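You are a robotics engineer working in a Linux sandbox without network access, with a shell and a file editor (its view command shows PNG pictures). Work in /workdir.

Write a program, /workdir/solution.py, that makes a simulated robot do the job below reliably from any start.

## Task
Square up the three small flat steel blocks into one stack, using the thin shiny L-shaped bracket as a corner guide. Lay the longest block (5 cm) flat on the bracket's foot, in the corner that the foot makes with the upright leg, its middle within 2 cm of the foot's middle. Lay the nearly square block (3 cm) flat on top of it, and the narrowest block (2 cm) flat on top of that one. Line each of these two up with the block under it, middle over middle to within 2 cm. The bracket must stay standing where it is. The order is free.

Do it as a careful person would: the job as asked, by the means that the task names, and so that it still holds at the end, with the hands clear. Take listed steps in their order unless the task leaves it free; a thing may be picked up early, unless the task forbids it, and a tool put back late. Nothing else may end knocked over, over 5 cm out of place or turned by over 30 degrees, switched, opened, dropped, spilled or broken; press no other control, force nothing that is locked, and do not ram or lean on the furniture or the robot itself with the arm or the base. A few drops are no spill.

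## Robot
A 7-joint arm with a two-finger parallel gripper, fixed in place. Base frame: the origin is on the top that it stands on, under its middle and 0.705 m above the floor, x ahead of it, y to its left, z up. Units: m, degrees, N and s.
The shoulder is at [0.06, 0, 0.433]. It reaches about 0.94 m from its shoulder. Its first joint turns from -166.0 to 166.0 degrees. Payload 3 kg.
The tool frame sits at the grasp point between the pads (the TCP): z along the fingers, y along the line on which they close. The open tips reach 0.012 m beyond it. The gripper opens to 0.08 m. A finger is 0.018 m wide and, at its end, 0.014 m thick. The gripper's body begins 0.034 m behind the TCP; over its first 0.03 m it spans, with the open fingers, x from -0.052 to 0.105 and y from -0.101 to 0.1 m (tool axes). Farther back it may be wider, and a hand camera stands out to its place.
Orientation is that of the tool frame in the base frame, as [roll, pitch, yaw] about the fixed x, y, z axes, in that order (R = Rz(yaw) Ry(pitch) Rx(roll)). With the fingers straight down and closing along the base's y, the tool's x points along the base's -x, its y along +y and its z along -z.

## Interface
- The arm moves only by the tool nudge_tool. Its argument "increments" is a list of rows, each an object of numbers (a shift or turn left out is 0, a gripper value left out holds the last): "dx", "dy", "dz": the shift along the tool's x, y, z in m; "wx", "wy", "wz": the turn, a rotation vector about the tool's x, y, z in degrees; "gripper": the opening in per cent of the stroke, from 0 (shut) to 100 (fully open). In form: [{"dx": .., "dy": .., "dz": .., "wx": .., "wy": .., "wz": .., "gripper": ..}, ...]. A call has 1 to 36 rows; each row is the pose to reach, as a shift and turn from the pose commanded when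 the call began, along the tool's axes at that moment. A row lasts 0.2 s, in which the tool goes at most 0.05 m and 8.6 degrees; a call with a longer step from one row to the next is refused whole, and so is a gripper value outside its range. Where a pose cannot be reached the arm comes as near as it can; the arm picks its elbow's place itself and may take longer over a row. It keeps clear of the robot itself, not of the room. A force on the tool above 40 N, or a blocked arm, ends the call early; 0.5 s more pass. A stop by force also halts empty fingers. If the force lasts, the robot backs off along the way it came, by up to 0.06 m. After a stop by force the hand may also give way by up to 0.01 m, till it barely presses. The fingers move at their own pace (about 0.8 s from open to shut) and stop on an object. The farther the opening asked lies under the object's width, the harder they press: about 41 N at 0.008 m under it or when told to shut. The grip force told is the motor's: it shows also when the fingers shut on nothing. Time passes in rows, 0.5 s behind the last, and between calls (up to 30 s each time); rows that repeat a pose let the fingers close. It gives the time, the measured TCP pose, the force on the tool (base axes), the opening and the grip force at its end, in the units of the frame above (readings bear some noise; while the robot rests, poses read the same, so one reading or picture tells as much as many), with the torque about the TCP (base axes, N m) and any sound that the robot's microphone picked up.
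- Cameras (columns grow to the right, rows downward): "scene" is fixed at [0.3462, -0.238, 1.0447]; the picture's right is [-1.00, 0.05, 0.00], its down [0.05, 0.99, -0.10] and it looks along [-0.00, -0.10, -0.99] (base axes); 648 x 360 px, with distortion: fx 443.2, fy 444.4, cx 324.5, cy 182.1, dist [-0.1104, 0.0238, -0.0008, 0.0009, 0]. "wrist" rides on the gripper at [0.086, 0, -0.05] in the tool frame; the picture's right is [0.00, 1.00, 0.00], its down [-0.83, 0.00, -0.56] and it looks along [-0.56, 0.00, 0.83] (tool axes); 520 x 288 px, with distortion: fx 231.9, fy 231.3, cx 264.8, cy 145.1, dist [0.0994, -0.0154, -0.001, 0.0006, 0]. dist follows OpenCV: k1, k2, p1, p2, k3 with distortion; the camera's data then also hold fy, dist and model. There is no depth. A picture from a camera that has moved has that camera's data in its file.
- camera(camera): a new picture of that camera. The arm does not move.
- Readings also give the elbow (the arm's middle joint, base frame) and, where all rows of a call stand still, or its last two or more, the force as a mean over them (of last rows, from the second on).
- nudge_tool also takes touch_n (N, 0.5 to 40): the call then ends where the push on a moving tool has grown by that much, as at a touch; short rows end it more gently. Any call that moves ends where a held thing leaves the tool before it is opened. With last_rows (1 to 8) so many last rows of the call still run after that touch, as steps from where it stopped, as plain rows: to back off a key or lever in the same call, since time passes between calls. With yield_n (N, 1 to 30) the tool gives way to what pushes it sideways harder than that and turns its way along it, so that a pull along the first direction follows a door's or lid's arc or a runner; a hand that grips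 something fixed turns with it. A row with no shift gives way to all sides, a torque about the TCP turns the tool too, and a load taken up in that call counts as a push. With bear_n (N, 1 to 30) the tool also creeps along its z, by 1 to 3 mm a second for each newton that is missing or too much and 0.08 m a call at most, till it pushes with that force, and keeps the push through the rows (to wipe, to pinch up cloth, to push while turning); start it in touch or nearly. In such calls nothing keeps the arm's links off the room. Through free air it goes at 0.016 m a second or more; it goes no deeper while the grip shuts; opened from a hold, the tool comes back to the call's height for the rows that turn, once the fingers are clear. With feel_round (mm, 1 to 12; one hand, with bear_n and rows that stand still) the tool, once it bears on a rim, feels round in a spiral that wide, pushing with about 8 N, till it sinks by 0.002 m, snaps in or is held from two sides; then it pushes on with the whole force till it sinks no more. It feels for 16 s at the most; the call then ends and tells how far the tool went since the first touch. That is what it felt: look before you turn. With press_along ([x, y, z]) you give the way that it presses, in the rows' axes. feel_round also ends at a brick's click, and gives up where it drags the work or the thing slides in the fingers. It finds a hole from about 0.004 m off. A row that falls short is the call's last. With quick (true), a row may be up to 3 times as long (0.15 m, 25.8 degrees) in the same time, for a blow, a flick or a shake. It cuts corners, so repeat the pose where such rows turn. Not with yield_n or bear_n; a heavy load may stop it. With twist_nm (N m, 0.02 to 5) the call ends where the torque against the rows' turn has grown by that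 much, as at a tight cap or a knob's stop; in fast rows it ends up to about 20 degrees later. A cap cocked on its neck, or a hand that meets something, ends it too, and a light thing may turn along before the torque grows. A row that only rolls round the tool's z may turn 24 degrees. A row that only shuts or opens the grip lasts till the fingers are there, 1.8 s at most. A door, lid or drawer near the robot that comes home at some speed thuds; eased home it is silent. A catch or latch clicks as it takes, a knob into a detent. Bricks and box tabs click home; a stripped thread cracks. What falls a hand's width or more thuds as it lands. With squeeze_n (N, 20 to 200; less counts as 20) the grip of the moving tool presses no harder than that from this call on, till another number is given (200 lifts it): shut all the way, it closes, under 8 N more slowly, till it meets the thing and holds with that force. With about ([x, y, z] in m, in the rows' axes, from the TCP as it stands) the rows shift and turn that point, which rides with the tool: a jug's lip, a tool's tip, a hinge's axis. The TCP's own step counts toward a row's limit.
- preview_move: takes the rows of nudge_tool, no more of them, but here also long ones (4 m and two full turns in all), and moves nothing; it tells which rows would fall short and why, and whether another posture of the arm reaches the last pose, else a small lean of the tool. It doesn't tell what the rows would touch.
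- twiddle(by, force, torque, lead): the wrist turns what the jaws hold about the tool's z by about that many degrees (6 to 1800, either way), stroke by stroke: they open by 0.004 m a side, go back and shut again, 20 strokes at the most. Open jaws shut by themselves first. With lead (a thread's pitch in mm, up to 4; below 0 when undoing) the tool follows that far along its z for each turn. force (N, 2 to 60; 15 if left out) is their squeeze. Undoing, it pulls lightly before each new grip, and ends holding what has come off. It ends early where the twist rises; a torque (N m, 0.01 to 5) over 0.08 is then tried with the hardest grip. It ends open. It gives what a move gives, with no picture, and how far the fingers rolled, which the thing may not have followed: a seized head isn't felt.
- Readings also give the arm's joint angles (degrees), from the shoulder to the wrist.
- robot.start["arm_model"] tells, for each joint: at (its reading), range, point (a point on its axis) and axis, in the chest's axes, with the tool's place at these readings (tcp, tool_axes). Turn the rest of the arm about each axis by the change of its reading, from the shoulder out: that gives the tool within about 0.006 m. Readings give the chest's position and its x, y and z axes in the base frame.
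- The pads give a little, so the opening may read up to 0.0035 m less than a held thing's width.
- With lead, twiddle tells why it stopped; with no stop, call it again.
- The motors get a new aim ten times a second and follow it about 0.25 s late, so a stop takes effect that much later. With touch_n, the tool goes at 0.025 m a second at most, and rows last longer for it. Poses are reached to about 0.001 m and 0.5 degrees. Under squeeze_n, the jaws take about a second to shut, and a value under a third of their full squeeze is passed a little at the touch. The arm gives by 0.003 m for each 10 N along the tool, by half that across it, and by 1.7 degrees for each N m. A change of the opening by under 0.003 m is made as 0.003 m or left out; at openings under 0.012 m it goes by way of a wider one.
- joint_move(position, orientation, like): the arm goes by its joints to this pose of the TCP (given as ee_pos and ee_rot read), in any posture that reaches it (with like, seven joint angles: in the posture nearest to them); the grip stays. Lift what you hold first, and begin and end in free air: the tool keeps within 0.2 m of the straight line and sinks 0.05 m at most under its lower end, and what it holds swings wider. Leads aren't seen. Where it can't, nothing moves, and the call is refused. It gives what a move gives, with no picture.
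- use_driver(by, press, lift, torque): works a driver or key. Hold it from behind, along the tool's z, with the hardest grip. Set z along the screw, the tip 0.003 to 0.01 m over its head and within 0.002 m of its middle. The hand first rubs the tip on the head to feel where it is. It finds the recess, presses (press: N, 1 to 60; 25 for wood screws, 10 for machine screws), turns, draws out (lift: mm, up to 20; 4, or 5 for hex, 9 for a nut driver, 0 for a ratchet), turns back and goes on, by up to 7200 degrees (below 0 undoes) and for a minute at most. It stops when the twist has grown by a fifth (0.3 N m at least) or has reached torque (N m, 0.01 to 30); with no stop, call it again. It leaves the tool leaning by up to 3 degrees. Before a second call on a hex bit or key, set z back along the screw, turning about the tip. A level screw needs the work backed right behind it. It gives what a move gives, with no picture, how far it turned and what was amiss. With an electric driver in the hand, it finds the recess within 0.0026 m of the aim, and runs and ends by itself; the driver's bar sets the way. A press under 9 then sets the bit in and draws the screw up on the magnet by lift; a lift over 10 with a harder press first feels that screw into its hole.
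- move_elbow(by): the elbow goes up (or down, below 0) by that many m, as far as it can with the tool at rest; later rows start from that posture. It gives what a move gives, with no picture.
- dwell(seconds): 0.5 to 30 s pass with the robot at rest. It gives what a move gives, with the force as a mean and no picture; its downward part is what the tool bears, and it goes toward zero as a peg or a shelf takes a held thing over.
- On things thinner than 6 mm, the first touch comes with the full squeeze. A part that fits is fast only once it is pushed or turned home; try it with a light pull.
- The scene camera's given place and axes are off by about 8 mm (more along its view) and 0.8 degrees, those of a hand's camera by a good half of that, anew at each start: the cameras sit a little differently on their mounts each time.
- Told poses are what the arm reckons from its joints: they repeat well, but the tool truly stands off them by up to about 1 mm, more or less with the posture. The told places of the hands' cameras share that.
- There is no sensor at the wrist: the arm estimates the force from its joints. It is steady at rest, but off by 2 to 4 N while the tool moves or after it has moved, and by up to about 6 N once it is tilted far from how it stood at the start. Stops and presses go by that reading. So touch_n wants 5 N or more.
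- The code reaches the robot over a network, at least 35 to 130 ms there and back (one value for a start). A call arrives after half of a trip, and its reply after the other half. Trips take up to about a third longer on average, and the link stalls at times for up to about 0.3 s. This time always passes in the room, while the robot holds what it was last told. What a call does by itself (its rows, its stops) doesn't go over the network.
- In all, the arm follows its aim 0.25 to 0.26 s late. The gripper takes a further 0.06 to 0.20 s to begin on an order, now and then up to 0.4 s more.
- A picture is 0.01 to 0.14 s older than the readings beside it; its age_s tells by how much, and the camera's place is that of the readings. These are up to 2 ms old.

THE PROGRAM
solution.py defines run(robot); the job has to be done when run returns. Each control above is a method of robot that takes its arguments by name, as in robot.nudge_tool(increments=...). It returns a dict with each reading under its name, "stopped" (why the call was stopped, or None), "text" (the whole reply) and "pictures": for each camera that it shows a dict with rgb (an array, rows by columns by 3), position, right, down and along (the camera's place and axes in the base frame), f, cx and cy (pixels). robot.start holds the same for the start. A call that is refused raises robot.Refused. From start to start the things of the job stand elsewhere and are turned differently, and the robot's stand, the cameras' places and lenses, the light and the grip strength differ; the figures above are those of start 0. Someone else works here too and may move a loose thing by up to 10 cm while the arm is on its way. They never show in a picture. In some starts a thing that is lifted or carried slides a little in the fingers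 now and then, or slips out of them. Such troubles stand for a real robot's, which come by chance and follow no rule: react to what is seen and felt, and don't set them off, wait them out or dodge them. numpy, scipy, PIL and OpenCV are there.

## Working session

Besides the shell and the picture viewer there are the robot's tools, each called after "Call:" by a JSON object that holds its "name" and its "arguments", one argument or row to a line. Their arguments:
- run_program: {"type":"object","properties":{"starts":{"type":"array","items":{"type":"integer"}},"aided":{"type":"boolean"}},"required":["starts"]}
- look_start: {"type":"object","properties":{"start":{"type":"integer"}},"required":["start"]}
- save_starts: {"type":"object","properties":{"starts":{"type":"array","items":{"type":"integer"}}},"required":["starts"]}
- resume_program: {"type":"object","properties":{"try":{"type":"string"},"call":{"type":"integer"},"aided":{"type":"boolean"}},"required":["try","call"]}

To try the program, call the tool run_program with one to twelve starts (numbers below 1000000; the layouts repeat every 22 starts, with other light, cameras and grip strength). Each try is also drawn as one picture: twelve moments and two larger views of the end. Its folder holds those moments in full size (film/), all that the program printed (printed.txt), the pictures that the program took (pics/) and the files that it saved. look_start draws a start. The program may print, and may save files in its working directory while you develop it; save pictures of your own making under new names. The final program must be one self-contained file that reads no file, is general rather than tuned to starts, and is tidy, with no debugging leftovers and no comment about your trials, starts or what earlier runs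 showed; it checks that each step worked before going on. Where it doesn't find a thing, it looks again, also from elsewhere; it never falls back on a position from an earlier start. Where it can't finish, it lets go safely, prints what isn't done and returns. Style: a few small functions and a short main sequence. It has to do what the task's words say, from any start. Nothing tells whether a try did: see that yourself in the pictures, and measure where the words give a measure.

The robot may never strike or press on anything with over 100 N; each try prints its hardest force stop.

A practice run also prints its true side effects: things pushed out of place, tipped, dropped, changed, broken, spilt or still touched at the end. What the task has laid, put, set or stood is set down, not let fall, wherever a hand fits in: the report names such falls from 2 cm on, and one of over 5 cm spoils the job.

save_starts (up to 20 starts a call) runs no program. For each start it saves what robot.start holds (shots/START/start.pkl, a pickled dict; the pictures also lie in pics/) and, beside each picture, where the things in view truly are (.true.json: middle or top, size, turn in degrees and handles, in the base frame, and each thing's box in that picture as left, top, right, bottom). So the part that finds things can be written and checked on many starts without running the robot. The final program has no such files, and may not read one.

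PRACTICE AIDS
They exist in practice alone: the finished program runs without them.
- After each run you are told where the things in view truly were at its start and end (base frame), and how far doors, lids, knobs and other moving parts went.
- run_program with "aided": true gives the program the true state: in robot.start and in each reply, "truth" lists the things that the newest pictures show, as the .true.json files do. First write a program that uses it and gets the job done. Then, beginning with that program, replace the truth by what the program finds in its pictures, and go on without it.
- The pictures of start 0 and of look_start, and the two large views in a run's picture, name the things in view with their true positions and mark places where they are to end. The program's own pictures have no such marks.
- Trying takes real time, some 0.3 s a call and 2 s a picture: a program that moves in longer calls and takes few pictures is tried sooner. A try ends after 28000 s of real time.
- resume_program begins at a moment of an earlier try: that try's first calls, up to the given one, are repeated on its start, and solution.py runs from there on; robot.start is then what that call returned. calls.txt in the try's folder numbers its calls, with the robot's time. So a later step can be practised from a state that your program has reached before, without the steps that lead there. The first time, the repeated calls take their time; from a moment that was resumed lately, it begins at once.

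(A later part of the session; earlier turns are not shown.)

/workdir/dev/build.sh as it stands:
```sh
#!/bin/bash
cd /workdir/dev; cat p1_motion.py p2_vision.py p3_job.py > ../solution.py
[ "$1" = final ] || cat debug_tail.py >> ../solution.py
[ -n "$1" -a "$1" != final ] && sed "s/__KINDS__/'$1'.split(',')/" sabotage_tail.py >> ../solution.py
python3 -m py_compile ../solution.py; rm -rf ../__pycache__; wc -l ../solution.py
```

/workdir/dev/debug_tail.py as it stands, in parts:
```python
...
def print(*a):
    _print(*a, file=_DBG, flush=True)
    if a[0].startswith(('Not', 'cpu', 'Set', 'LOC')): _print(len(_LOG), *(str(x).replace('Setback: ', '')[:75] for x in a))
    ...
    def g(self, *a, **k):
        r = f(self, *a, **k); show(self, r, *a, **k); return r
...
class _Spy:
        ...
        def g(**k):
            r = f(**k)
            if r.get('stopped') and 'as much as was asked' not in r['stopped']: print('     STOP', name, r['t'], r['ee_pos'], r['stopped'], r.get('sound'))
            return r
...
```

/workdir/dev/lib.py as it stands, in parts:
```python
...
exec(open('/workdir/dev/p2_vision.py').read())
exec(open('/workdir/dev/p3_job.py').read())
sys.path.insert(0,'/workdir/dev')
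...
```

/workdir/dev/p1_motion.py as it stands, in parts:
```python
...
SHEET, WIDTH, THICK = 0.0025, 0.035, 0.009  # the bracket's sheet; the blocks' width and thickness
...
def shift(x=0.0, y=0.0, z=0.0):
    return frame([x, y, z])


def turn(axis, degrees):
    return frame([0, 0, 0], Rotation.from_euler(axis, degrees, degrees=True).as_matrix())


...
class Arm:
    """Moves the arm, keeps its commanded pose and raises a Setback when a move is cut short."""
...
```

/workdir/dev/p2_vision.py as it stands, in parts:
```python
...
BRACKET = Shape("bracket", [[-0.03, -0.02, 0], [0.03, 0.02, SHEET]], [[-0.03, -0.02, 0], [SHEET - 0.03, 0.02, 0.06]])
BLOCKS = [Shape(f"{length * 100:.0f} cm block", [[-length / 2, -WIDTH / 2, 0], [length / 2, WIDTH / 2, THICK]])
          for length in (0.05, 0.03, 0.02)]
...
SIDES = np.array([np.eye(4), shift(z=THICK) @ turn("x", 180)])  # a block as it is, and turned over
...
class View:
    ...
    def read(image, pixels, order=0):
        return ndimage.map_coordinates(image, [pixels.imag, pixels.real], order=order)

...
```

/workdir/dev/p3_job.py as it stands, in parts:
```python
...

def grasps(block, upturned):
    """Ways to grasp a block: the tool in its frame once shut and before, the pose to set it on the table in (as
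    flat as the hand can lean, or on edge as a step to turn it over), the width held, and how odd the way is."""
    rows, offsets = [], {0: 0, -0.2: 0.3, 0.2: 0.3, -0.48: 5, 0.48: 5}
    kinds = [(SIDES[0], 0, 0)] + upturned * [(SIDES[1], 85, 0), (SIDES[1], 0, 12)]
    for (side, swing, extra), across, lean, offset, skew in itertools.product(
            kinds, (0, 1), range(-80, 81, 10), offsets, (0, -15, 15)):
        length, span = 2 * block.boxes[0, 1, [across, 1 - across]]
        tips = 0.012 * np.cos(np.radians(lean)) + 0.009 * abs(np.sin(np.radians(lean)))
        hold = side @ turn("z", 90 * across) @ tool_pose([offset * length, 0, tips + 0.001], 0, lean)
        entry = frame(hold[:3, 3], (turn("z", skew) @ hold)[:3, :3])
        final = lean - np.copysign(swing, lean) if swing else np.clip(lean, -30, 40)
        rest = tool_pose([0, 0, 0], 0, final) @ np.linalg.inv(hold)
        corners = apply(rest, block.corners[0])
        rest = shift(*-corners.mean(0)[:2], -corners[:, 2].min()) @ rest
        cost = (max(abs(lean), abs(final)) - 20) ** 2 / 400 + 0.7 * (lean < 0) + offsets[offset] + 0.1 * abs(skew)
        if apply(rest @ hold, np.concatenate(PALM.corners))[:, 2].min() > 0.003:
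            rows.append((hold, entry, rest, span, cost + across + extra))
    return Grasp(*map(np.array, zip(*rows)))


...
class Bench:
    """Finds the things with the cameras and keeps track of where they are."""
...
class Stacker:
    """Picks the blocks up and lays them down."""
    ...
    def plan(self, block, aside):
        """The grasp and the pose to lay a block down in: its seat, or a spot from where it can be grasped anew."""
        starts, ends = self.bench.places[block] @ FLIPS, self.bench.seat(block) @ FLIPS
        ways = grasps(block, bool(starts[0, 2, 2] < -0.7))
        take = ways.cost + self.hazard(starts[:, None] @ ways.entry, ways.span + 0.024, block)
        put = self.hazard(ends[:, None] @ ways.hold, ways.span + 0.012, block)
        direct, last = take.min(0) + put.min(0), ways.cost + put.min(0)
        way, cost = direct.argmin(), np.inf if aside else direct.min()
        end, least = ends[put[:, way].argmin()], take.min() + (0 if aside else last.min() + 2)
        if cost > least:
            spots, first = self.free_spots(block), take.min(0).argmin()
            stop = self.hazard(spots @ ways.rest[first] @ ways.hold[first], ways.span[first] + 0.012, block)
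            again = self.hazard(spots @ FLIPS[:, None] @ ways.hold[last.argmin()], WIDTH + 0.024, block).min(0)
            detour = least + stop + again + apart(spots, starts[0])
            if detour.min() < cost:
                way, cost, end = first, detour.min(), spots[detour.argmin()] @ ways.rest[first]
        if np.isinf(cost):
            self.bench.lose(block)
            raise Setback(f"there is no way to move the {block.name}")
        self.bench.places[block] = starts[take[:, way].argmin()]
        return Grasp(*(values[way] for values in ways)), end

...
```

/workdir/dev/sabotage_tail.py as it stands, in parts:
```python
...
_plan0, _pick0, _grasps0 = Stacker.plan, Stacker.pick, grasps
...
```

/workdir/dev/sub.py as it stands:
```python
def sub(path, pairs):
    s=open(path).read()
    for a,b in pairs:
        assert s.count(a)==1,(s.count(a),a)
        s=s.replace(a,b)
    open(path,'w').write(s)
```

```bash
cd /workdir/dev && cat debug_tail.py sabotage_tail.py && ./build.sh flip
```

```text
# ---- development tail
import pickle as _pk, time as _time
np.set_printoptions(precision=4, suppress=True, linewidth=200)
_LOG = []
_DBG = open('debug.txt', 'w'); _print = print
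def print(*a):
    _print(*a, file=_DBG, flush=True)
    if a[0].startswith(('Not', 'cpu', 'Set', 'LOC')): _print(len(_LOG), *(str(x).replace('Setback: ', '')[:75] for x in a))
_run = run
def _fmt(p): return f"[{p[0,3]:.4f} {p[1,3]:.4f} {p[2,3]:.4f}] yaw {yaw_of(p):.1f}"
def _wrap(cls, name, show):
    f = getattr(cls, name)
    def g(self, *a, **k):
        r = f(self, *a, **k); show(self, r, *a, **k); return r
    setattr(cls, name, g)
_T = {}
def _truth(r):
    for t in r.get('truth', []) or []: _T[t['name'][:2]] = t
def _photo(self, view):
    _LOG.append(dict(kind='view', pic=_T.get('pic'), truth=_T.get('truth'), cmd=self.arm.pose.copy(), reply={k: v for k, v in self.arm.reply.items() if k not in ('truth', 'pictures')}, mount=self.mount, places={s.name: p for s, p in self.places.items()}, stacked=len(self.stacked()), who=[f.function for f in __import__('inspect').stack()[2:6]]))
    p = self.arm.pose
    print(f"  pic {len(_LOG)-1} t={self.arm.reply['t']:.1f} at {p[:3,3].round(3)} h {heading_of(p):.0f} lean {np.degrees(np.arcsin(p[2,0])):.0f}", _LOG[-1]['who'][:3])
_wrap(Bench, 'photograph', _photo)
_wrap(Bench, 'believe', lambda self, r, view, found: print('     seen', [(s.shape.name, _fmt(s.pose), f'{s.trust:.2f} {s.shown:.2f}', self.places.get(s.shape) is s.pose) for s in found]) if found else None)
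_wrap(Stacker, 'plan', lambda self, r, block, aside: print(f"PLAN {block.name} from {_fmt(self.bench.places[block])} to {_fmt(r[1])} aside {aside} span {r[0].span:.3f} lean {np.degrees(np.arcsin(r[0].hold[2,0])):.0f} offset {r[0].hold[:2,3]} cost {r[0].cost:.2f}"))
_wrap(Arm, 'lower', lambda self, r, goal, speed, force: print(f"     lower touch={r} z {self.pose[2,3]:.4f} goal {goal[2,3]:.4f} F {self.reply['ft_force']}") if r or speed < .01 else None)
_wrap(Bench, 'calibrate', lambda self, r: print('MOUNT', self.mount[:3, 3], _fmt(self.places[BRACKET])))
_wrap(Bench, 'review', lambda self, r: print('REVIEW', len(self.stacked()), [((np.linalg.inv(self.seat(b)) @ self.places[b])[:3, 3] * 1e3).round(1) for b in BLOCKS if b in self.places and self.height(b) > 0]))
_locate = locate
def locate(block, *a):
    r = _locate(block, *a); print(f"LOCATE {block.name} {_fmt(r[0])} tilt {np.degrees(np.arccos(min(1, r[0][2,2]))):.0f} support {r[1]:.2f}"); return r
_refit = refit
def refit(shape, views, pose, *a, **k):
    r = _refit(shape, views, pose, *a, **k); d = np.linalg.inv(pose) @ r[0]
    print(f"     refit {shape.name} n={len(views)} support {r[1]:.2f} moved {(d[:3,3]*1e3).round(1)} {yaw_of(d):.1f}"); return r
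class _Spy:
    def __init__(self, robot): self._r = robot; self.start = robot.start; self.Refused = robot.Refused; self.low = 1
    def camera(self, **k):
        r = self._r.camera(**k); _T['pic'] = r['pictures'][k['camera']]; _T['truth'] = r.get('truth'); return r
    def __getattr__(self, name):
        f = getattr(self._r, name)
        def g(**k):
            r = f(**k)
            if r.get('stopped') and 'as much as was asked' not in r['stopped']: print('     STOP', name, r['t'], r['ee_pos'], r['stopped'], r.get('sound'))
            return r
        return g
def run(robot):
    t0 = _time.process_time()
    try: _run(_Spy(robot))
    finally:
        print('cpu', _time.process_time() - t0); _pk.dump(_LOG, open('log.pkl', 'wb'))
_wrap(Bench, 'inspect', lambda self, r, block, views, spot: print('LOCATED up %.2f' % self.places[block][2, 2], [round(float(number_shown(views, s)), 2) for s in self.places[block] @ SIDES]) if block in self.places else None)

# ---- practice harness: makes awkward situations on purpose
_rng = np.random.default_rng()
_KINDS = __KINDS__
_done = set()
_plan0, _pick0, _grasps0 = Stacker.plan, Stacker.pick, grasps
_now = {}
def _plan(self, block, aside):
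    global grasps
    _now['kind'] = None
    if block not in _done and self.bench.height(block) == 0 and not aside:
        _now['kind'] = _rng.choice(_KINDS)
    if _now['kind'] == 'stand':
        w = _grasps0(block, False); lean = np.degrees(np.arctan2(w.hold[:, 2, 0], -w.hold[:, 2, 2]))
        along = np.einsum('ni,ni->n', w.hold[:, :2, 3], w.hold[:, :2, 0])
        ok = (np.abs(lean - 40) < 1) & (along < -0.001) & (w.cost < 4) & (np.abs(w.entry - w.hold).max((1, 2)) < 1e-6) & ((w.span == WIDTH) == (_rng.random() < .5))
        starts = self.bench.places[block] @ FLIPS
        h = self.hazard(starts[:, None] @ w.entry[ok], w.span[ok] + 0.024, block)
        if np.isfinite(h.min()) and h.min() < 4:
            i, j = np.unravel_index(h.argmin(), h.shape); self.bench.places[block] = starts[i]
            return Grasp(*(v[ok][j] for v in w)), starts[i]
        _now['kind'] = None
    return _plan0(self, block, aside)
def _letgo(self):
    arm = self.arm
    arm.robot.nudge_tool(increments=[{'gripper': 100}]); arm.held = 0
    arm.reply = arm.robot.nudge_tool(increments=[{'gripper': 100}]); arm.rise()
    raise Setback('harness ' + _now['kind'])
def _pick(self, block, grasp):
    _pick0(self, block, grasp)
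    kind, arm, bench = _now['kind'], self.arm, self.bench
    if kind in (None, 'none'): return
    _done.add(block)
    if kind == 'stand':
        spots = self.free_spots(block); d = np.hypot(spots[:, 0, 3] - .06, spots[:, 1, 3])
        tools = at_height(spots @ grasp.hold @ turn('y', -76), 0.04)
        c = self.hazard(tools, 0.08, block) + 3 * _rng.random(len(tools))
        tool = tools[c.argmin()]
        arm.travel(at_height(tool, HOVER)); arm.lower(at_height(tool, 0.0), 0.02, 6)
    elif kind == 'seat':
        ends = bench.seat(block) @ FLIPS; end = ends[self.hazard(ends @ grasp.hold, 0.06, block).argmin()]
        off = _rng.uniform(0.005, 0.035)
        arm.travel(at_height(self.back(end, off) @ grasp.hold, HOVER))
        z = _rng.uniform(0.05, HOVER); print('Set harness', round(off, 3), round(z, 3))
        arm.lower(at_height(arm.pose, z), 0.025, 8)
    elif kind == 'other':
        others = [b for b in BLOCKS if b in bench.places and bench.height(b) == 0]
        if not others: return
        a = _rng.uniform(0, 6.28); r = _rng.uniform(0.005, 0.035)
        tools = np.array([tool_pose([*(bench.places[others[0]][:2, 3] + r * np.array([np.cos(a), np.sin(a)])), 0.06], h, np.degrees(np.arcsin(arm.pose[2, 0]))) for h in range(0, 360, 20)])
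        tool = tools[(self.hazard(tools, 0.08, block) + _rng.random(len(tools))).argmin()]
        arm.travel(at_height(tool, HOVER)); arm.lower(at_height(tool, 0.045), 0.025, 8)
    _letgo(self)
Stacker.plan, Stacker.pick = _plan, _pick
if 'flip' in _KINDS:
    _state = {}; _ns0 = number_shown; _rel0 = Bench.release
    def number_shown(views, pose): return _ns0(views, pose) * (-1 if 1 in _state.values() else 1)
    def _plan(self, block, aside):
        st = _state.get(block, 0)
        if st == 0: self.bench.places[block] = self.bench.places[block] @ SIDES[1]; self.bench.tumbled.add(block); _state[block] = 1
        return _plan0(self, block, aside or _state[block] == 1)
    def _rel(self, block, pose, flat):
        if _state.get(block) == 1 and pose[2, 2] > 0.5 and self.arm.held: _state[block] = 2; flat = False; print('Set harness flipped', block.name)
        _rel0(self, block, pose, flat)
    Stacker.plan, Stacker.pick, Bench.release = _plan, _pick0, _rel
1032 ../solution.py
```

Call:
{"name": "run_program", "arguments": {
  "starts": [44,47,50],
  "aided": true
}}

```text
start 44: the program ran to its end; ended at 1128 s after 632 calls; force stops 0; side effects: none; picture: runs/017_start44/film.png
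truly, at the start (base frame, m): 50 mm gauge block middle [0.68, -0.544, 0.005], turned 167.0 degrees; angle bracket middle [0.555, -0.475, 0.03], turned -156.0 degrees; 30 mm gauge block middle [0.352, -0.261, 0.005], turned -154.0 degrees; 20 mm gauge block middle [0.184, -0.307, 0.005], turned 30.0 degrees
truly, at the end (base frame, m): 50 mm gauge block middle [0.56, -0.473, 0.007], turned 23.0 degrees; angle bracket middle [0.558, -0.474, 0.03], turned -157.0 degrees; 30 mm gauge block middle [0.56, -0.473, 0.016], turned -157.0 degrees; 20 mm gauge block middle [0.56, -0.472, 0.025], turned 23.0 degrees; turntable switch middle [0.632, -0.338, 0.039], slid to 0.0 (shut 0.0, open 0.018); primed door hinge half middle [0.728, -0.417, 0.029], turned -25.0 degrees; scanning turntable middle [0.661, -0.215, 0.015], turned -45.0 degrees; turntable plate middle [0.672, -0.205, 0.037], turned to 0.0 degrees (shut 0.0, open 360.0); cast bearing flange middle [0.835, -0.325, 0.025], turned -45.0 degrees; microfibre cloth middle [0.902, -0.551, 0.003], its own corners [[0.758, -0.553, 0.003], [0.898, -0.691, 0.003], [1.038, -0.551, 0.003], [0.898, -0.412, 0.004]], 100% lying open
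truly, parts that move: scanner power key slides from 0 (shut) to 2 (open) mm: -0 at the start, -0 to -0 on the way, -0 at the end; lens shutter slides from 0 (shut) to 34 (open) mm: 0 at the start, 0 to 0 on the way, 0 at the end; turntable switch slides from 0 (shut) to 18 (open) mm: 0 at the start, 0 to 0 on the way, 0 at the end; turntable plate turns from 0 (shut) to 360 (open) degrees: 0 at the start, 0 to 0 on the way, 0 at the end; scanner scan key slides from 0 (shut) to 2 (open) mm: -0 at the start, -0 to -0 on the way, -0 at the end
19 LOCATE 5 cm block [0.4019 -0.3985 0.0246] yaw -155.2 tilt 89 support 0.90
19 LOCATED up -0.01 [-0.02, -0.32]
21 Set harness flipped 5 cm block
29 LOCATE 5 cm block [0.3593 -0.3598 0.0000] yaw 29.7 tilt 0 support 0.94
29 LOCATED up -1.00 [0.0, -1.44]
39 LOCATE 5 cm block [0.3622 -0.3585 0.0246] yaw -150.7 tilt 90 support 0.88
39 LOCATED up -0.01 [0.3, -0.31]
49 the 3 cm block is not where it was
53 LOCATE 3 cm block [0.4197 -0.3133 0.0000] yaw 27.2 tilt 0 support 0.95
53 LOCATED up -1.00 [0.0, -1.61]
63 LOCATE 3 cm block [0.3629 -0.3581 0.0146] yaw -108.0 tilt 90 support 0.87
63 LOCATED up -0.00 [0.1, -0.3]
65 Set harness flipped 3 cm block
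73 LOCATE 3 cm block [0.3606 -0.3596 0.0000] yaw 29.6 tilt 0 support 0.94
73 LOCATED up -1.00 [0.0, -1.57]
83 LOCATE 3 cm block [0.3619 -0.3589 0.0148] yaw -127.7 tilt 89 support 0.86
83 LOCATED up -0.02 [0.28, -0.22]
93 LOCATE 3 cm block [0.3606 -0.3597 0.0000] yaw 30.1 tilt 0 support 0.93
93 LOCATED up 1.00 [1.68, 0.0]
111 LOCATE 2 cm block [0.2369 -0.3205 0.0168] yaw -88.7 tilt 90 support 0.87
111 LOCATED up -0.00 [0.23, -0.4]
113 Set harness flipped 2 cm block
121 LOCATE 2 cm block [0.2396 -0.3202 0.0000] yaw 29.1 tilt 0 support 0.91
121 LOCATED up -1.00 [0.0, -1.61]
131 LOCATE 2 cm block [0.2369 -0.3199 0.0170] yaw 89.8 tilt 90 support 0.87
131 LOCATED up -0.00 [0.27, -0.41]
141 LOCATE 2 cm block [0.2395 -0.3195 0.0000] yaw 29.4 tilt 0 support 0.93
141 LOCATED up 1.00 [1.74, 0.0]
148 cpu 56.959837682

start 47: the program ran to its end; ended at 975 s after 588 calls; force stops 0; side effects: none; picture: runs/017_start47/film.png
truly, at the start (base frame, m): 50 mm gauge block middle [0.594, 0.054, 0.005], turned -108.0 degrees; angle bracket middle [0.662, -0.062, 0.03], turned 158.0 degrees; 30 mm gauge block middle [0.283, -0.079, 0.005], turned 94.0 degrees; 20 mm gauge block middle [0.325, 0.015, 0.005], turned -171.0 degrees; scanner power key middle [0.211, 0.198, 0.07], slid to -0.0 (shut 0.0, open 0.002); scanner scan key middle [0.211, 0.238, 0.07], slid to -0.0 (shut 0.0, open 0.002); red scanner panel middle [0.251, 0.32, 0.05], turned 0.0 degrees; turntable switch middle [0.786, 0.208, 0.039], slid to 0.0 (shut 0.0, open 0.018); turntable plate middle [0.72, 0.33, 0.037], turned to 0.0 degrees (shut 0.0, open 360.0); scanning turntable middle [0.72, 0.315, 0.015], turned 0.0 degrees
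truly, at the end (base frame, m): 50 mm gauge block middle [0.66, -0.06, 0.007], turned -23.0 degrees; angle bracket middle [0.662, -0.062, 0.03], turned 158.0 degrees; 30 mm gauge block middle [0.665, -0.062, 0.016], turned -23.0 degrees; 20 mm gauge block middle [0.665, -0.062, 0.025], turned -23.0 degrees; scanning turntable middle [0.72, 0.315, 0.015], turned 0.0 degrees; turntable plate middle [0.72, 0.33, 0.037], turned to 0.0 degrees (shut 0.0, open 360.0); primed door hinge half middle [0.91, 0.22, 0.029], turned 20.0 degrees
truly, parts that move: scanner power key slides from 0 (shut) to 2 (open) mm: -0 at the start, -0 to -0 on the way, -0 at the end; scanner scan key slides from 0 (shut) to 2 (open) mm: -0 at the start, -0 to -0 on the way, -0 at the end; turntable switch slides from 0 (shut) to 18 (open) mm: 0 at the start, 0 to 0 on the way, 0 at the end; turntable plate turns from 0 (shut) to 360 (open) degrees: 0 at the start, 0 to 0 on the way, 0 at the end; lens shutter slides from 0 (shut) to 34 (open) mm: 0 at the start, 0 to 0 on the way, 0 at the end; battery latch turns from 0 (shut) to 90 (open) degrees: 0 at the start, 0 to 0 on the way, 0 at the end
18 LOCATE 5 cm block [0.4861 0.0035 0.0249] yaw 138.1 tilt 90 support 0.89
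18 LOCATED up 0.00 [0.14, -0.45]
20 Set harness flipped 5 cm block
28 LOCATE 5 cm block [0.4802 -0.0001 0.0000] yaw 60.5 tilt 0 support 0.95
28 LOCATED up -1.00 [0.0, -1.61]
38 LOCATE 5 cm block [0.4789 -0.0022 0.0248] yaw -26.8 tilt 90 support 0.91
38 LOCATED up -0.00 [0.31, -0.3]
56 LOCATE 3 cm block [0.4401 -0.0460 0.0144] yaw 139.5 tilt 90 support 0.88
56 LOCATED up 0.00 [0.26, -0.29]
58 Set harness flipped 3 cm block
66 LOCATE 3 cm block [0.4402 -0.0409 0.0000] yaw 88.7 tilt 0 support 0.91
66 LOCATED up -1.00 [0.0, -1.66]
76 LOCATE 3 cm block [0.4399 -0.0454 0.0144] yaw 24.7 tilt 90 support 0.88
76 LOCATED up 0.00 [0.27, -0.25]
86 LOCATE 3 cm block [0.4400 -0.0399 0.0000] yaw 89.2 tilt 0 support 0.93
86 LOCATED up 1.00 [1.66, 0.0]
104 LOCATE 2 cm block [0.4401 -0.0456 0.0170] yaw -0.5 tilt 90 support 0.89
104 LOCATED up 0.00 [0.21, -0.34]
106 Set harness flipped 2 cm block
114 LOCATE 2 cm block [0.4403 -0.0391 0.0000] yaw -0.2 tilt 0 support 0.92
114 LOCATED up -1.00 [0.0, -1.66]
124 LOCATE 2 cm block [0.4400 -0.0463 0.0170] yaw -0.7 tilt 90 support 0.87
124 LOCATED up 0.00 [0.28, -0.36]
134 LOCATE 2 cm block [0.4398 -0.0396 0.0000] yaw 0.2 tilt 0 support 0.92
134 LOCATED up 1.00 [1.66, 0.0]
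141 cpu 52.698616802

start 50: the program ran to its end; ended at 303 s after 172 calls; force stops 0; side effects: gauge block tipped; picture: runs/017_start50/film.png
truly, at the start (base frame, m): 50 mm gauge block middle [0.82, 0.002, 0.005], turned 65.0 degrees; angle bracket middle [0.566, 0.009, 0.03], turned 162.0 degrees; 30 mm gauge block middle [0.65, -0.122, 0.005], turned -6.0 degrees; 20 mm gauge block middle [0.404, -0.093, 0.005], turned 118.0 degrees
truly, at the end (base frame, m): 50 mm gauge block middle [0.833, 0.059, 0.025], turned -79.0 degrees; angle bracket middle [0.566, 0.009, 0.03], turned 162.0 degrees; 30 mm gauge block middle [0.65, -0.122, 0.005], turned -6.0 degrees; 20 mm gauge block middle [0.404, -0.093, 0.005], turned 118.0 degrees; turntable switch middle [0.836, 0.208, 0.039], slid to 0.0 (shut 0.0, open 0.018); primed door hinge half middle [0.96, 0.22, 0.029], turned 20.0 degrees; scanning turntable middle [0.77, 0.315, 0.015], turned 0.0 degrees; turntable plate middle [0.77, 0.33, 0.037], turned to 0.0 degrees (shut 0.0, open 360.0); cast bearing flange middle [0.97, 0.36, 0.025], turned 0.0 degrees
truly, parts that move: turntable switch slides from 0 (shut) to 18 (open) mm: 0 at the start, 0 to 0 on the way, 0 at the end; turntable plate turns from 0 (shut) to 360 (open) degrees: 0 at the start, 0 to 0 on the way, 0 at the end; scanner power key slides from 0 (shut) to 2 (open) mm: -0 at the start, -0 to -0 on the way, -0 at the end; lens shutter slides from 0 (shut) to 34 (open) mm: 0 at the start, 0 to 0 on the way, 0 at the end; scanner scan key slides from 0 (shut) to 2 (open) mm: -0 at the start, -0 to -0 on the way, -0 at the end
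10 a block slipped out of the fingers
18 LOCATE 5 cm block [0.8154 0.0011 0.0171] yaw 75.1 tilt 90 support 0.85
18 LOCATED up 0.00 [0.29, -0.31]
18 there is no way to move the 5 cm block
22 LOCATE 5 cm block [0.8156 0.0010 0.0168] yaw 75.3 tilt 90 support 0.85
22 LOCATED up 0.00 [0.13, -0.31]
22 there is no way to move the 5 cm block
26 LOCATE 5 cm block [0.8155 0.0011 0.0170] yaw 75.4 tilt 90 support 0.87
26 LOCATED up 0.00 [0.3, -0.31]
26 there is no way to move the 5 cm block
30 LOCATE 5 cm block [0.8241 -0.0012 0.0167] yaw 75.3 tilt 90 support 0.86
30 LOCATED up -0.01 [0.27, -0.3]
30 there is no way to move the 5 cm block
34 LOCATE 5 cm block [0.8155 0.0012 0.0169] yaw 75.2 tilt 90 support 0.87
34 LOCATED up 0.00 [0.3, -0.31]
34 there is no way to move the 5 cm block
38 LOCATE 5 cm block [0.8242 -0.0013 0.0166] yaw 75.5 tilt 90 support 0.87
38 LOCATED up -0.00 [0.13, -0.31]
38 there is no way to move the 5 cm block
42 LOCATE 5 cm block [0.8243 -0.0012 0.0169] yaw 75.5 tilt 90 support 0.88
42 LOCATED up -0.00 [0.26, -0.31]
42 there is no way to move the 5 cm block
46 LOCATE 5 cm block [0.8154 0.0011 0.0169] yaw 75.4 tilt 90 support 0.87
46 LOCATED up 0.00 [0.3, -0.3]
46 there is no way to move the 5 cm block
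50 LOCATE 5 cm block [0.8153 0.0011 0.0165] yaw 75.4 tilt 90 support 0.86
50 LOCATED up 0.00 [0.3, -0.31]
50 there is no way to move the 5 cm block
54 LOCATE 5 cm block [0.8243 -0.0012 0.0166] yaw 75.2 tilt 90 support 0.84
54 LOCATED up 0.00 [-0.31, 0.0]
56 a block slipped out of the fingers
64 LOCATE 5 cm block [0.8289 0.0613 0.0248] yaw -24.5 tilt 89 support 0.87
64 LOCATED up 0.01 [0.29, -0.31]
64 there is no way to move the 5 cm block
64 Not done: the 5 cm block is not on the stack.
64 Not done: the 3 cm block is not on the stack.
64 Not done: the 2 cm block is not on the stack.
64 cpu 35.166409381
```

```bash
cd /workdir/runs/017_start50 && grep -v "seen\|  pic" debug.txt | cut -c1-220 | head -24; grep -v "seen\|  pic" debug.txt | cut -c1-220 | tail -16
```

```text
     refit bracket n=4 support 0.88 moved [ 3.9 -6.3  0. ] 0.3
MOUNT [ 0.0045  0.0012 -0.0038] [0.5670 0.0096 0.0000] yaw 162.0
PLAN 5 cm block from [0.8201 0.0037 0.0090] yaw -114.6 to [0.7200 -0.0045 0.0257] yaw 90.0 aside True span 0.035 lean 30 offset [ 0. -0.] cost 3.76
     refit 5 cm block n=1 support 0.95 moved [ 3.2 -0.8  0. ] -0.1
     refit 5 cm block n=1 support 0.70 moved [-2.2  0.9 -0. ] 0.0
     lower touch=False z 0.0159 goal 0.0159 F [2.1, 1.3, 0.7]
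     STOP nudge_tool 57.2 [0.8192, 0.0032, 0.1174] stopped in row 6: the held thing left the tool; the commanded pose is now the measured one None
Setback: a block slipped out of the fingers
     refit stack n=4 support 0.89 moved [0.  0.2 0. ] -0.6
REVIEW 0 []
LOCATE 5 cm block [0.8154 0.0011 0.0171] yaw 75.1 tilt 90 support 0.85
LOCATED up 0.00 [0.29, -0.31]
Setback: there is no way to move the 5 cm block
LOCATE 5 cm block [0.8156 0.0010 0.0168] yaw 75.3 tilt 90 support 0.85
LOCATED up 0.00 [0.13, -0.31]
Setback: there is no way to move the 5 cm block
LOCATE 5 cm block [0.8155 0.0011 0.0170] yaw 75.4 tilt 90 support 0.87
LOCATED up 0.00 [0.3, -0.31]
Setback: there is no way to move the 5 cm block
LOCATE 5 cm block [0.8241 -0.0012 0.0167] yaw 75.3 tilt 90 support 0.86
LOCATED up -0.01 [0.27, -0.3]
Setback: there is no way to move the 5 cm block
LOCATE 5 cm block [0.8155 0.0012 0.0169] yaw 75.2 tilt 90 support 0.87
LOCATED up 0.00 [0.3, -0.31]
LOCATED up 0.00 [-0.31, 0.0]
PLAN 5 cm block from [0.8243 -0.0012 0.0166] yaw 75.2 to [0.7208 -0.0387 0.0060] yaw 150.0 aside True span 0.050 lean 60 offset [-0.    -0.007] cost 5.30
     refit 5 cm block n=1 support 0.93 moved [0.2 0.6 0. ] -0.0
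     refit 5 cm block n=1 support 0.86 moved [ 0.6 -1.9 -0. ] 0.8
     lower touch=False z 0.0237 goal 0.0237 F [1.5, -2.8, 0.4]
     STOP nudge_tool 264.4 [0.8098, 0.0029, 0.1157] stopped in row 6: the held thing left the tool; the commanded pose is now the measured one None
Setback: a block slipped out of the fingers
     refit stack n=4 support 0.91 moved [0.2 0.  0. ] 0.1
REVIEW 0 []
LOCATE 5 cm block [0.8289 0.0613 0.0248] yaw -24.5 tilt 89 support 0.87
LOCATED up 0.01 [0.29, -0.31]
Setback: there is no way to move the 5 cm block
Not done: the 5 cm block is not on the stack.
Not done: the 3 cm block is not on the stack.
Not done: the 2 cm block is not on the stack.
cpu 35.166409381
```

View /workdir/runs/017_start50/film.png

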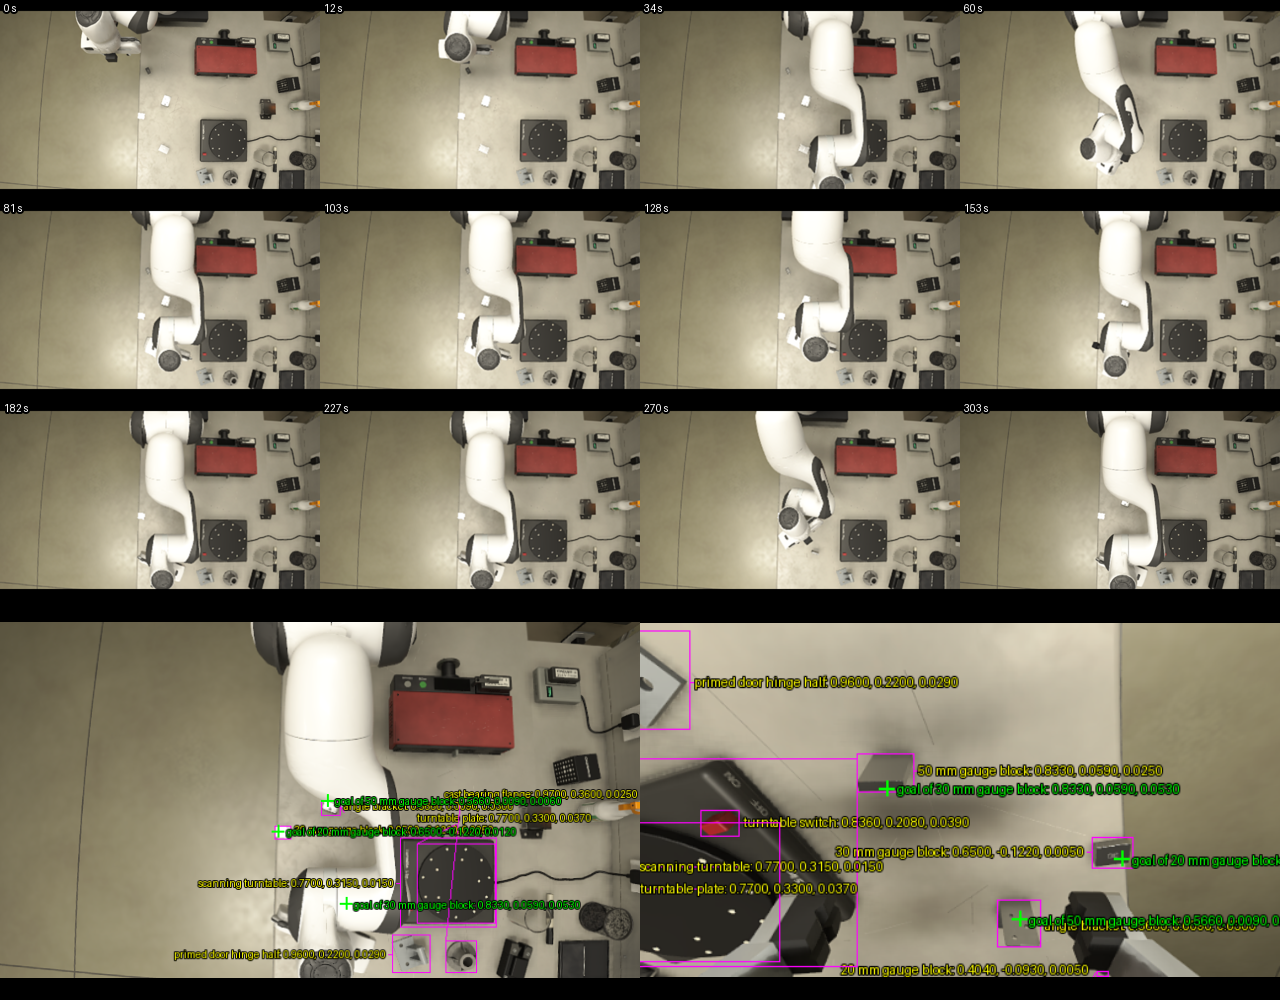

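```bash
cd /workdir/dev && python3 - <<'E'
from sub import sub
sub('p3_job.py', [
("def grasps(block, upturned):", "def grasps(block, upright):"),
("    kinds = [(SIDES[0], 0, 0)] + upturned * [(SIDES[1], 85, 0), (SIDES[1], 0, 12)]\n",
 "    kinds = [(SIDES[0], 0, 0)] + (upright < 0.7) * [(SIDES[1], 85, 10 * (upright > -0.7)), (SIDES[1], 0, 20)]\n"),
("grasps(block, bool(starts[0, 2, 2] < -0.7))", "grasps(block, float(starts[0, 2, 2]))"),
])
sub('sabotage_tail.py', [("_grasps0(block, False)", "_grasps0(block, 1.0)")])
E
cat lib.py; cat t25.py | head -50
```

```text
from collections import namedtuple
import pickle,sys,itertools,time,glob,json
exec(open('/workdir/dev/p1_motion.py').read())
exec(open('/workdir/dev/p2_vision.py').read())
exec(open('/workdir/dev/p3_job.py').read())
sys.path.insert(0,'/workdir/dev')
from mont import mont
NAME={'angle bracket':BRACKET,'50 mm gauge block':BLOCKS[0],'30 mm gauge block':BLOCKS[1],'20 mm gauge block':BLOCKS[2]}
def true_poses(truth):
    out={}
    for t in truth:
        if t['name'] in NAME:
            c=t['centre']; z=c[2]-t['size'][2]/2
            out[NAME[t['name']]]=shift(c[0],c[1],0 if z<0.0012 else z)@turn('z',t['yaw'])
    return out
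def draw(im,view,shape,pose,col,S=1):
    px,n,w=view.outline(shape,np.linalg.inv(view.pose)@pose[None])
    for p,ww in zip(px[0],w[0]):
        if ww>0: cv2.circle(im,(int(round((p.real+.5)*S-.5)),int(round((p.imag+.5)*S-.5))),1 if ww>.31 and S>1 else 0,col,-1)
def yaw(p): return np.degrees(np.arctan2(p[...,1,0],p[...,0,0]))
FINGER0=np.array([(x,y,z) for x in (-.01,.01) for y,z in ((-.002,.012),(.015,.012),(-.002,-.012),(.005,-.04),(.05,-.034))])
def wview(pic,reply,mount=np.eye(4)):
    v=View(pic,mount)
    for side in (1,-1): v.hide(read_pose(reply),[(FINGER0+[0,reply['width']/2,0])*[1,side,1]],0)
    return v
np.set_printoptions(precision=2,suppress=True,linewidth=200)
def lview(e,mount=None):
    m=e['mount'] if mount is None else mount
    view=View(e['pic'],np.eye(4) if m is None else m)
    finger = np.concatenate(FINGER.corners)+[0,e['reply']['width']/2,0]
    return view.without(e['cmd'],[finger,finger*[1,-1,1]],5)
def logs(*pats):
    for pat in pats:
        for d in sorted(glob.glob(f'/workdir/runs/{pat}/log.pkl')):
            yield d.split('/')[-2], pickle.load(open(d,'rb'))
def tpose(e,shape):
    t=[t for t in e['truth'] if NAME.get(t['name']) is shape]
    return true_poses(t).get(shape)
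# offline replay of plans; true clearance to clutter
exec(open('/workdir/dev/lib.py').read())
class FakeRobot: pass
def setup(n):
    r=FakeRobot(); r.start=pickle.load(open(f'/workdir/shots/{n if n<40 else n%22}/start.pkl','rb')); arm=Arm(r); b=Bench(arm); return arm,b,Stacker(arm,b)
HAND=np.concatenate([PALM.points]+[np.array([(.045*np.cos(a),.045*np.sin(a),z) for a in np.arange(0,6.28,.4) for z in np.arange(-.22,-.1,.02)])])
def clearance(tool,T):
    best=(9,'')
    for t in T.values():
        if t['name'] in NAME or 'size' not in t: continue
        p=shift(*t['centre'])@turn('z',t['yaw']); h=np.array(t['size'])/2
        g=gap_to([(-h,h)],apply(np.linalg.inv(p)@tool,HAND))
        best=min(best,(float(g),t['name'][:12]))
    return best
for name,L in logs(*sys.argv[1:]):
    n=int(name.split('start')[1]); arm,b,s=setup(n)
    T={t['name']:t for e in L for t in e['truth'] or []}
    mount=L[-1]['mount']; done=set()
    for i,e in enumerate(L):
        places={next(x for x in [BRACKET,*BLOCKS] if x.name==k):p for k,p in e['places'].items()}
        if e['who'][0]=='confirm' and e['cmd'][2,3]>.1:
            blk=min((x for x in places if x is not BRACKET),key=lambda x:apart(places[x],e['cmd']))
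            if blk not in done:
                done.add(blk); b.places=dict(places)
                if len(b.table)==1: b.table+=[p[:2,3] for p in places.values()]
                t0=time.process_time()
                try: g,end=s.plan(blk,False)
                except Setback as x: print(name,x); continue
                tool=b.places[blk]@g.entry; old=at_height(e['cmd'],.0154)
                print(name,blk.name,f'{time.process_time()-t0:.1f}s old h {heading_of(old):4.0f} lean {np.degrees(np.arcsin(old[2,0])):3.0f} gap {clearance(old,T)[0]:.3f} | new h {heading_of(tool):4.0f} lean {np.degrees(np.arcsin(tool[2,0])):3.0f} span {g.span:.3f} cost {g.cost:.1f} direct {apart(end,b.seat(blk))<.001} gap %.3f %s | put %.3f %s'%(*clearance(tool,T),*clearance(end@g.hold,T)))
        if e['who'][0]=='confirm' or 'find' in e['who'][:3] or 'calibrate' in e['who']:
            v=lview(e,mount); nxt=L[min(i+1,len(L)-1)]['places']
            for k,p in nxt.items(): v=v.without(p,next(x for x in [BRACKET,*BLOCKS] if x.name==k).corners,8)
            b.views.append(v)
        if len(done)==3 or i>70: break
```

```bash
cd /workdir/dev && cat > t30.py <<'E'
# feasibility of moving tumbled blocks at several places
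exec(open('/workdir/dev/lib.py').read())
class FakeRobot: pass
r=FakeRobot(); r.start=pickle.load(open('/workdir/shots/6/start.pkl','rb')); arm=Arm(r); b=Bench(arm); s=Stacker(arm,b)
clutter=lambda views,pts: np.zeros(pts.shape[:-1])
base={BRACKET:shift(.566,.009)@turn('z',162),BLOCKS[1]:shift(.65,-.122),BLOCKS[2]:shift(.404,-.093)}
b.table+=[p[:2,3] for p in base.values()]+[np.array([.82,0])]
blk=BLOCKS[int(sys.argv[1])]; L=blk.boxes[0,1,0]
if blk is not BLOCKS[0]: base[BLOCKS[0]]=base.pop(blk)
st={'down':SIDES[1],'edge':shift(0,THICK/2,WIDTH/2)@turn('x',90),'end':shift(-THICK/2,0,L)@turn('y',90)}
for x in map(float,sys.argv[2:]):
  for k,rest in st.items():
    out=[]
    for yaw_ in range(0,360,45):
        b.places=dict(base); b.places[blk]=shift(x,0.1)@turn('z',yaw_)@rest
        t0=time.process_time()
        try: g,end=s.plan(blk,True); out.append(f'{g.cost:4.1f}/{end[2,2]:4.1f}')
        except Setback: out.append('   --    ')
    print(x,k,*out,f'{time.process_time()-t0:.1f}s')
E
python3 t30.py 0 0.6 0.82 0.88
```

```text
0.6 down  5.1/-0.1  3.8/-0.1  3.8/-0.1  3.8/-0.1  5.1/-0.1  3.8/-0.1  3.8/-0.1  3.8/-0.1 0.9s
0.6 edge 11.0/ 0.6  7.5/ 0.9  2.7/ 1.0  2.7/ 1.0  2.7/ 1.0  2.7/ 1.0  6.8/ 0.9  7.5/ 0.9 0.8s
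0.6 end  1.7/ 1.0  1.2/ 1.0  1.2/ 1.0  1.7/ 1.0  6.5/ 0.9  6.5/ 0.9 10.0/ 0.6  6.5/ 0.9 0.8s
0.82 down  3.8/-0.1  3.8/-0.1  3.8/-0.1  3.8/-0.1  3.8/-0.1  3.8/-0.1  3.8/-0.1  3.8/-0.1 0.9s
0.82 edge  4.0/ 0.9 13.3/-0.1 14.2/-0.1 15.0/-0.1 10.0/ 0.8  2.7/ 1.0  4.2/ 0.9  5.0/ 0.9 0.7s
0.82 end 12.6/-0.1 12.6/-0.1  9.0/ 0.8  1.2/ 1.0  2.5/ 1.0  2.5/ 1.0  2.5/ 1.0 12.3/-0.1 0.8s
0.88 down  3.8/-0.1  3.8/-0.1  5.1/-0.1  5.1/-0.1  3.8/-0.1  3.8/-0.1  5.1/-0.1  5.1/-0.1 1.0s
0.88 edge    --     13.6/-0.1 13.9/-0.1 15.0/-0.1    --      3.0/ 1.0  4.0/ 0.9  5.0/ 0.9 0.8s
0.88 end 12.6/-0.1 12.6/-0.1 22.8/-0.1  1.2/ 1.0  2.0/ 1.0  2.5/ 1.0 12.8/ 0.9 12.3/-0.1 0.8s
```

```bash
cd /workdir/dev && python3 t30.py 2 0.3 0.45 0.7
```

```text
0.3 down  5.1/-0.1  5.1/-0.1  5.1/-0.1  5.1/-0.1  5.1/-0.1  5.1/-0.1  5.1/-0.1  5.1/-0.1 0.9s
0.3 edge  7.0/ 1.0  2.7/ 1.0  2.7/ 1.0  2.7/ 1.0  2.7/ 1.0  8.2/ 1.0 13.3/-0.1 13.3/-0.1 0.8s
0.3 end  3.2/ 0.9  3.2/ 0.9  3.2/ 0.9 13.2/-0.1 13.2/-0.1 13.2/-0.1 13.2/-0.1  3.2/ 0.9 0.8s
0.45 down  5.1/-0.1  5.1/-0.1  5.1/-0.1  5.1/-0.1  5.1/-0.1  5.1/-0.1  5.1/-0.1  5.1/-0.1 0.9s
0.45 edge  2.7/ 1.0  2.7/ 1.0  2.7/ 1.0  2.7/ 1.0  2.7/ 1.0  2.7/ 1.0 10.0/ 0.8 10.0/ 0.8 0.8s
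0.45 end  3.2/ 0.9  3.2/ 0.9  3.2/ 0.9  3.2/ 0.9  9.3/ 0.8  9.3/ 0.8  3.2/ 0.9  3.2/ 0.9 0.8s
0.7 down  5.1/-0.1  5.1/-0.1  5.1/-0.1  5.1/-0.1  5.1/-0.1  5.1/-0.1  5.1/-0.1  5.1/-0.1 1.0s
0.7 edge  5.3/ 0.9  4.0/ 0.9  5.0/ 0.9  5.0/ 0.9  2.7/ 1.0  2.7/ 1.0  5.0/ 0.9  4.0/ 0.9 0.7s
0.7 end  4.3/ 0.9  4.3/ 0.9  3.2/ 0.9  3.2/ 0.9  4.3/ 0.9  3.2/ 0.9  6.5/ 0.9  3.2/ 0.9 0.7s
```

```bash
cd /workdir/dev && ./build.sh seat,other
```

```text
1032 ../solution.py
```

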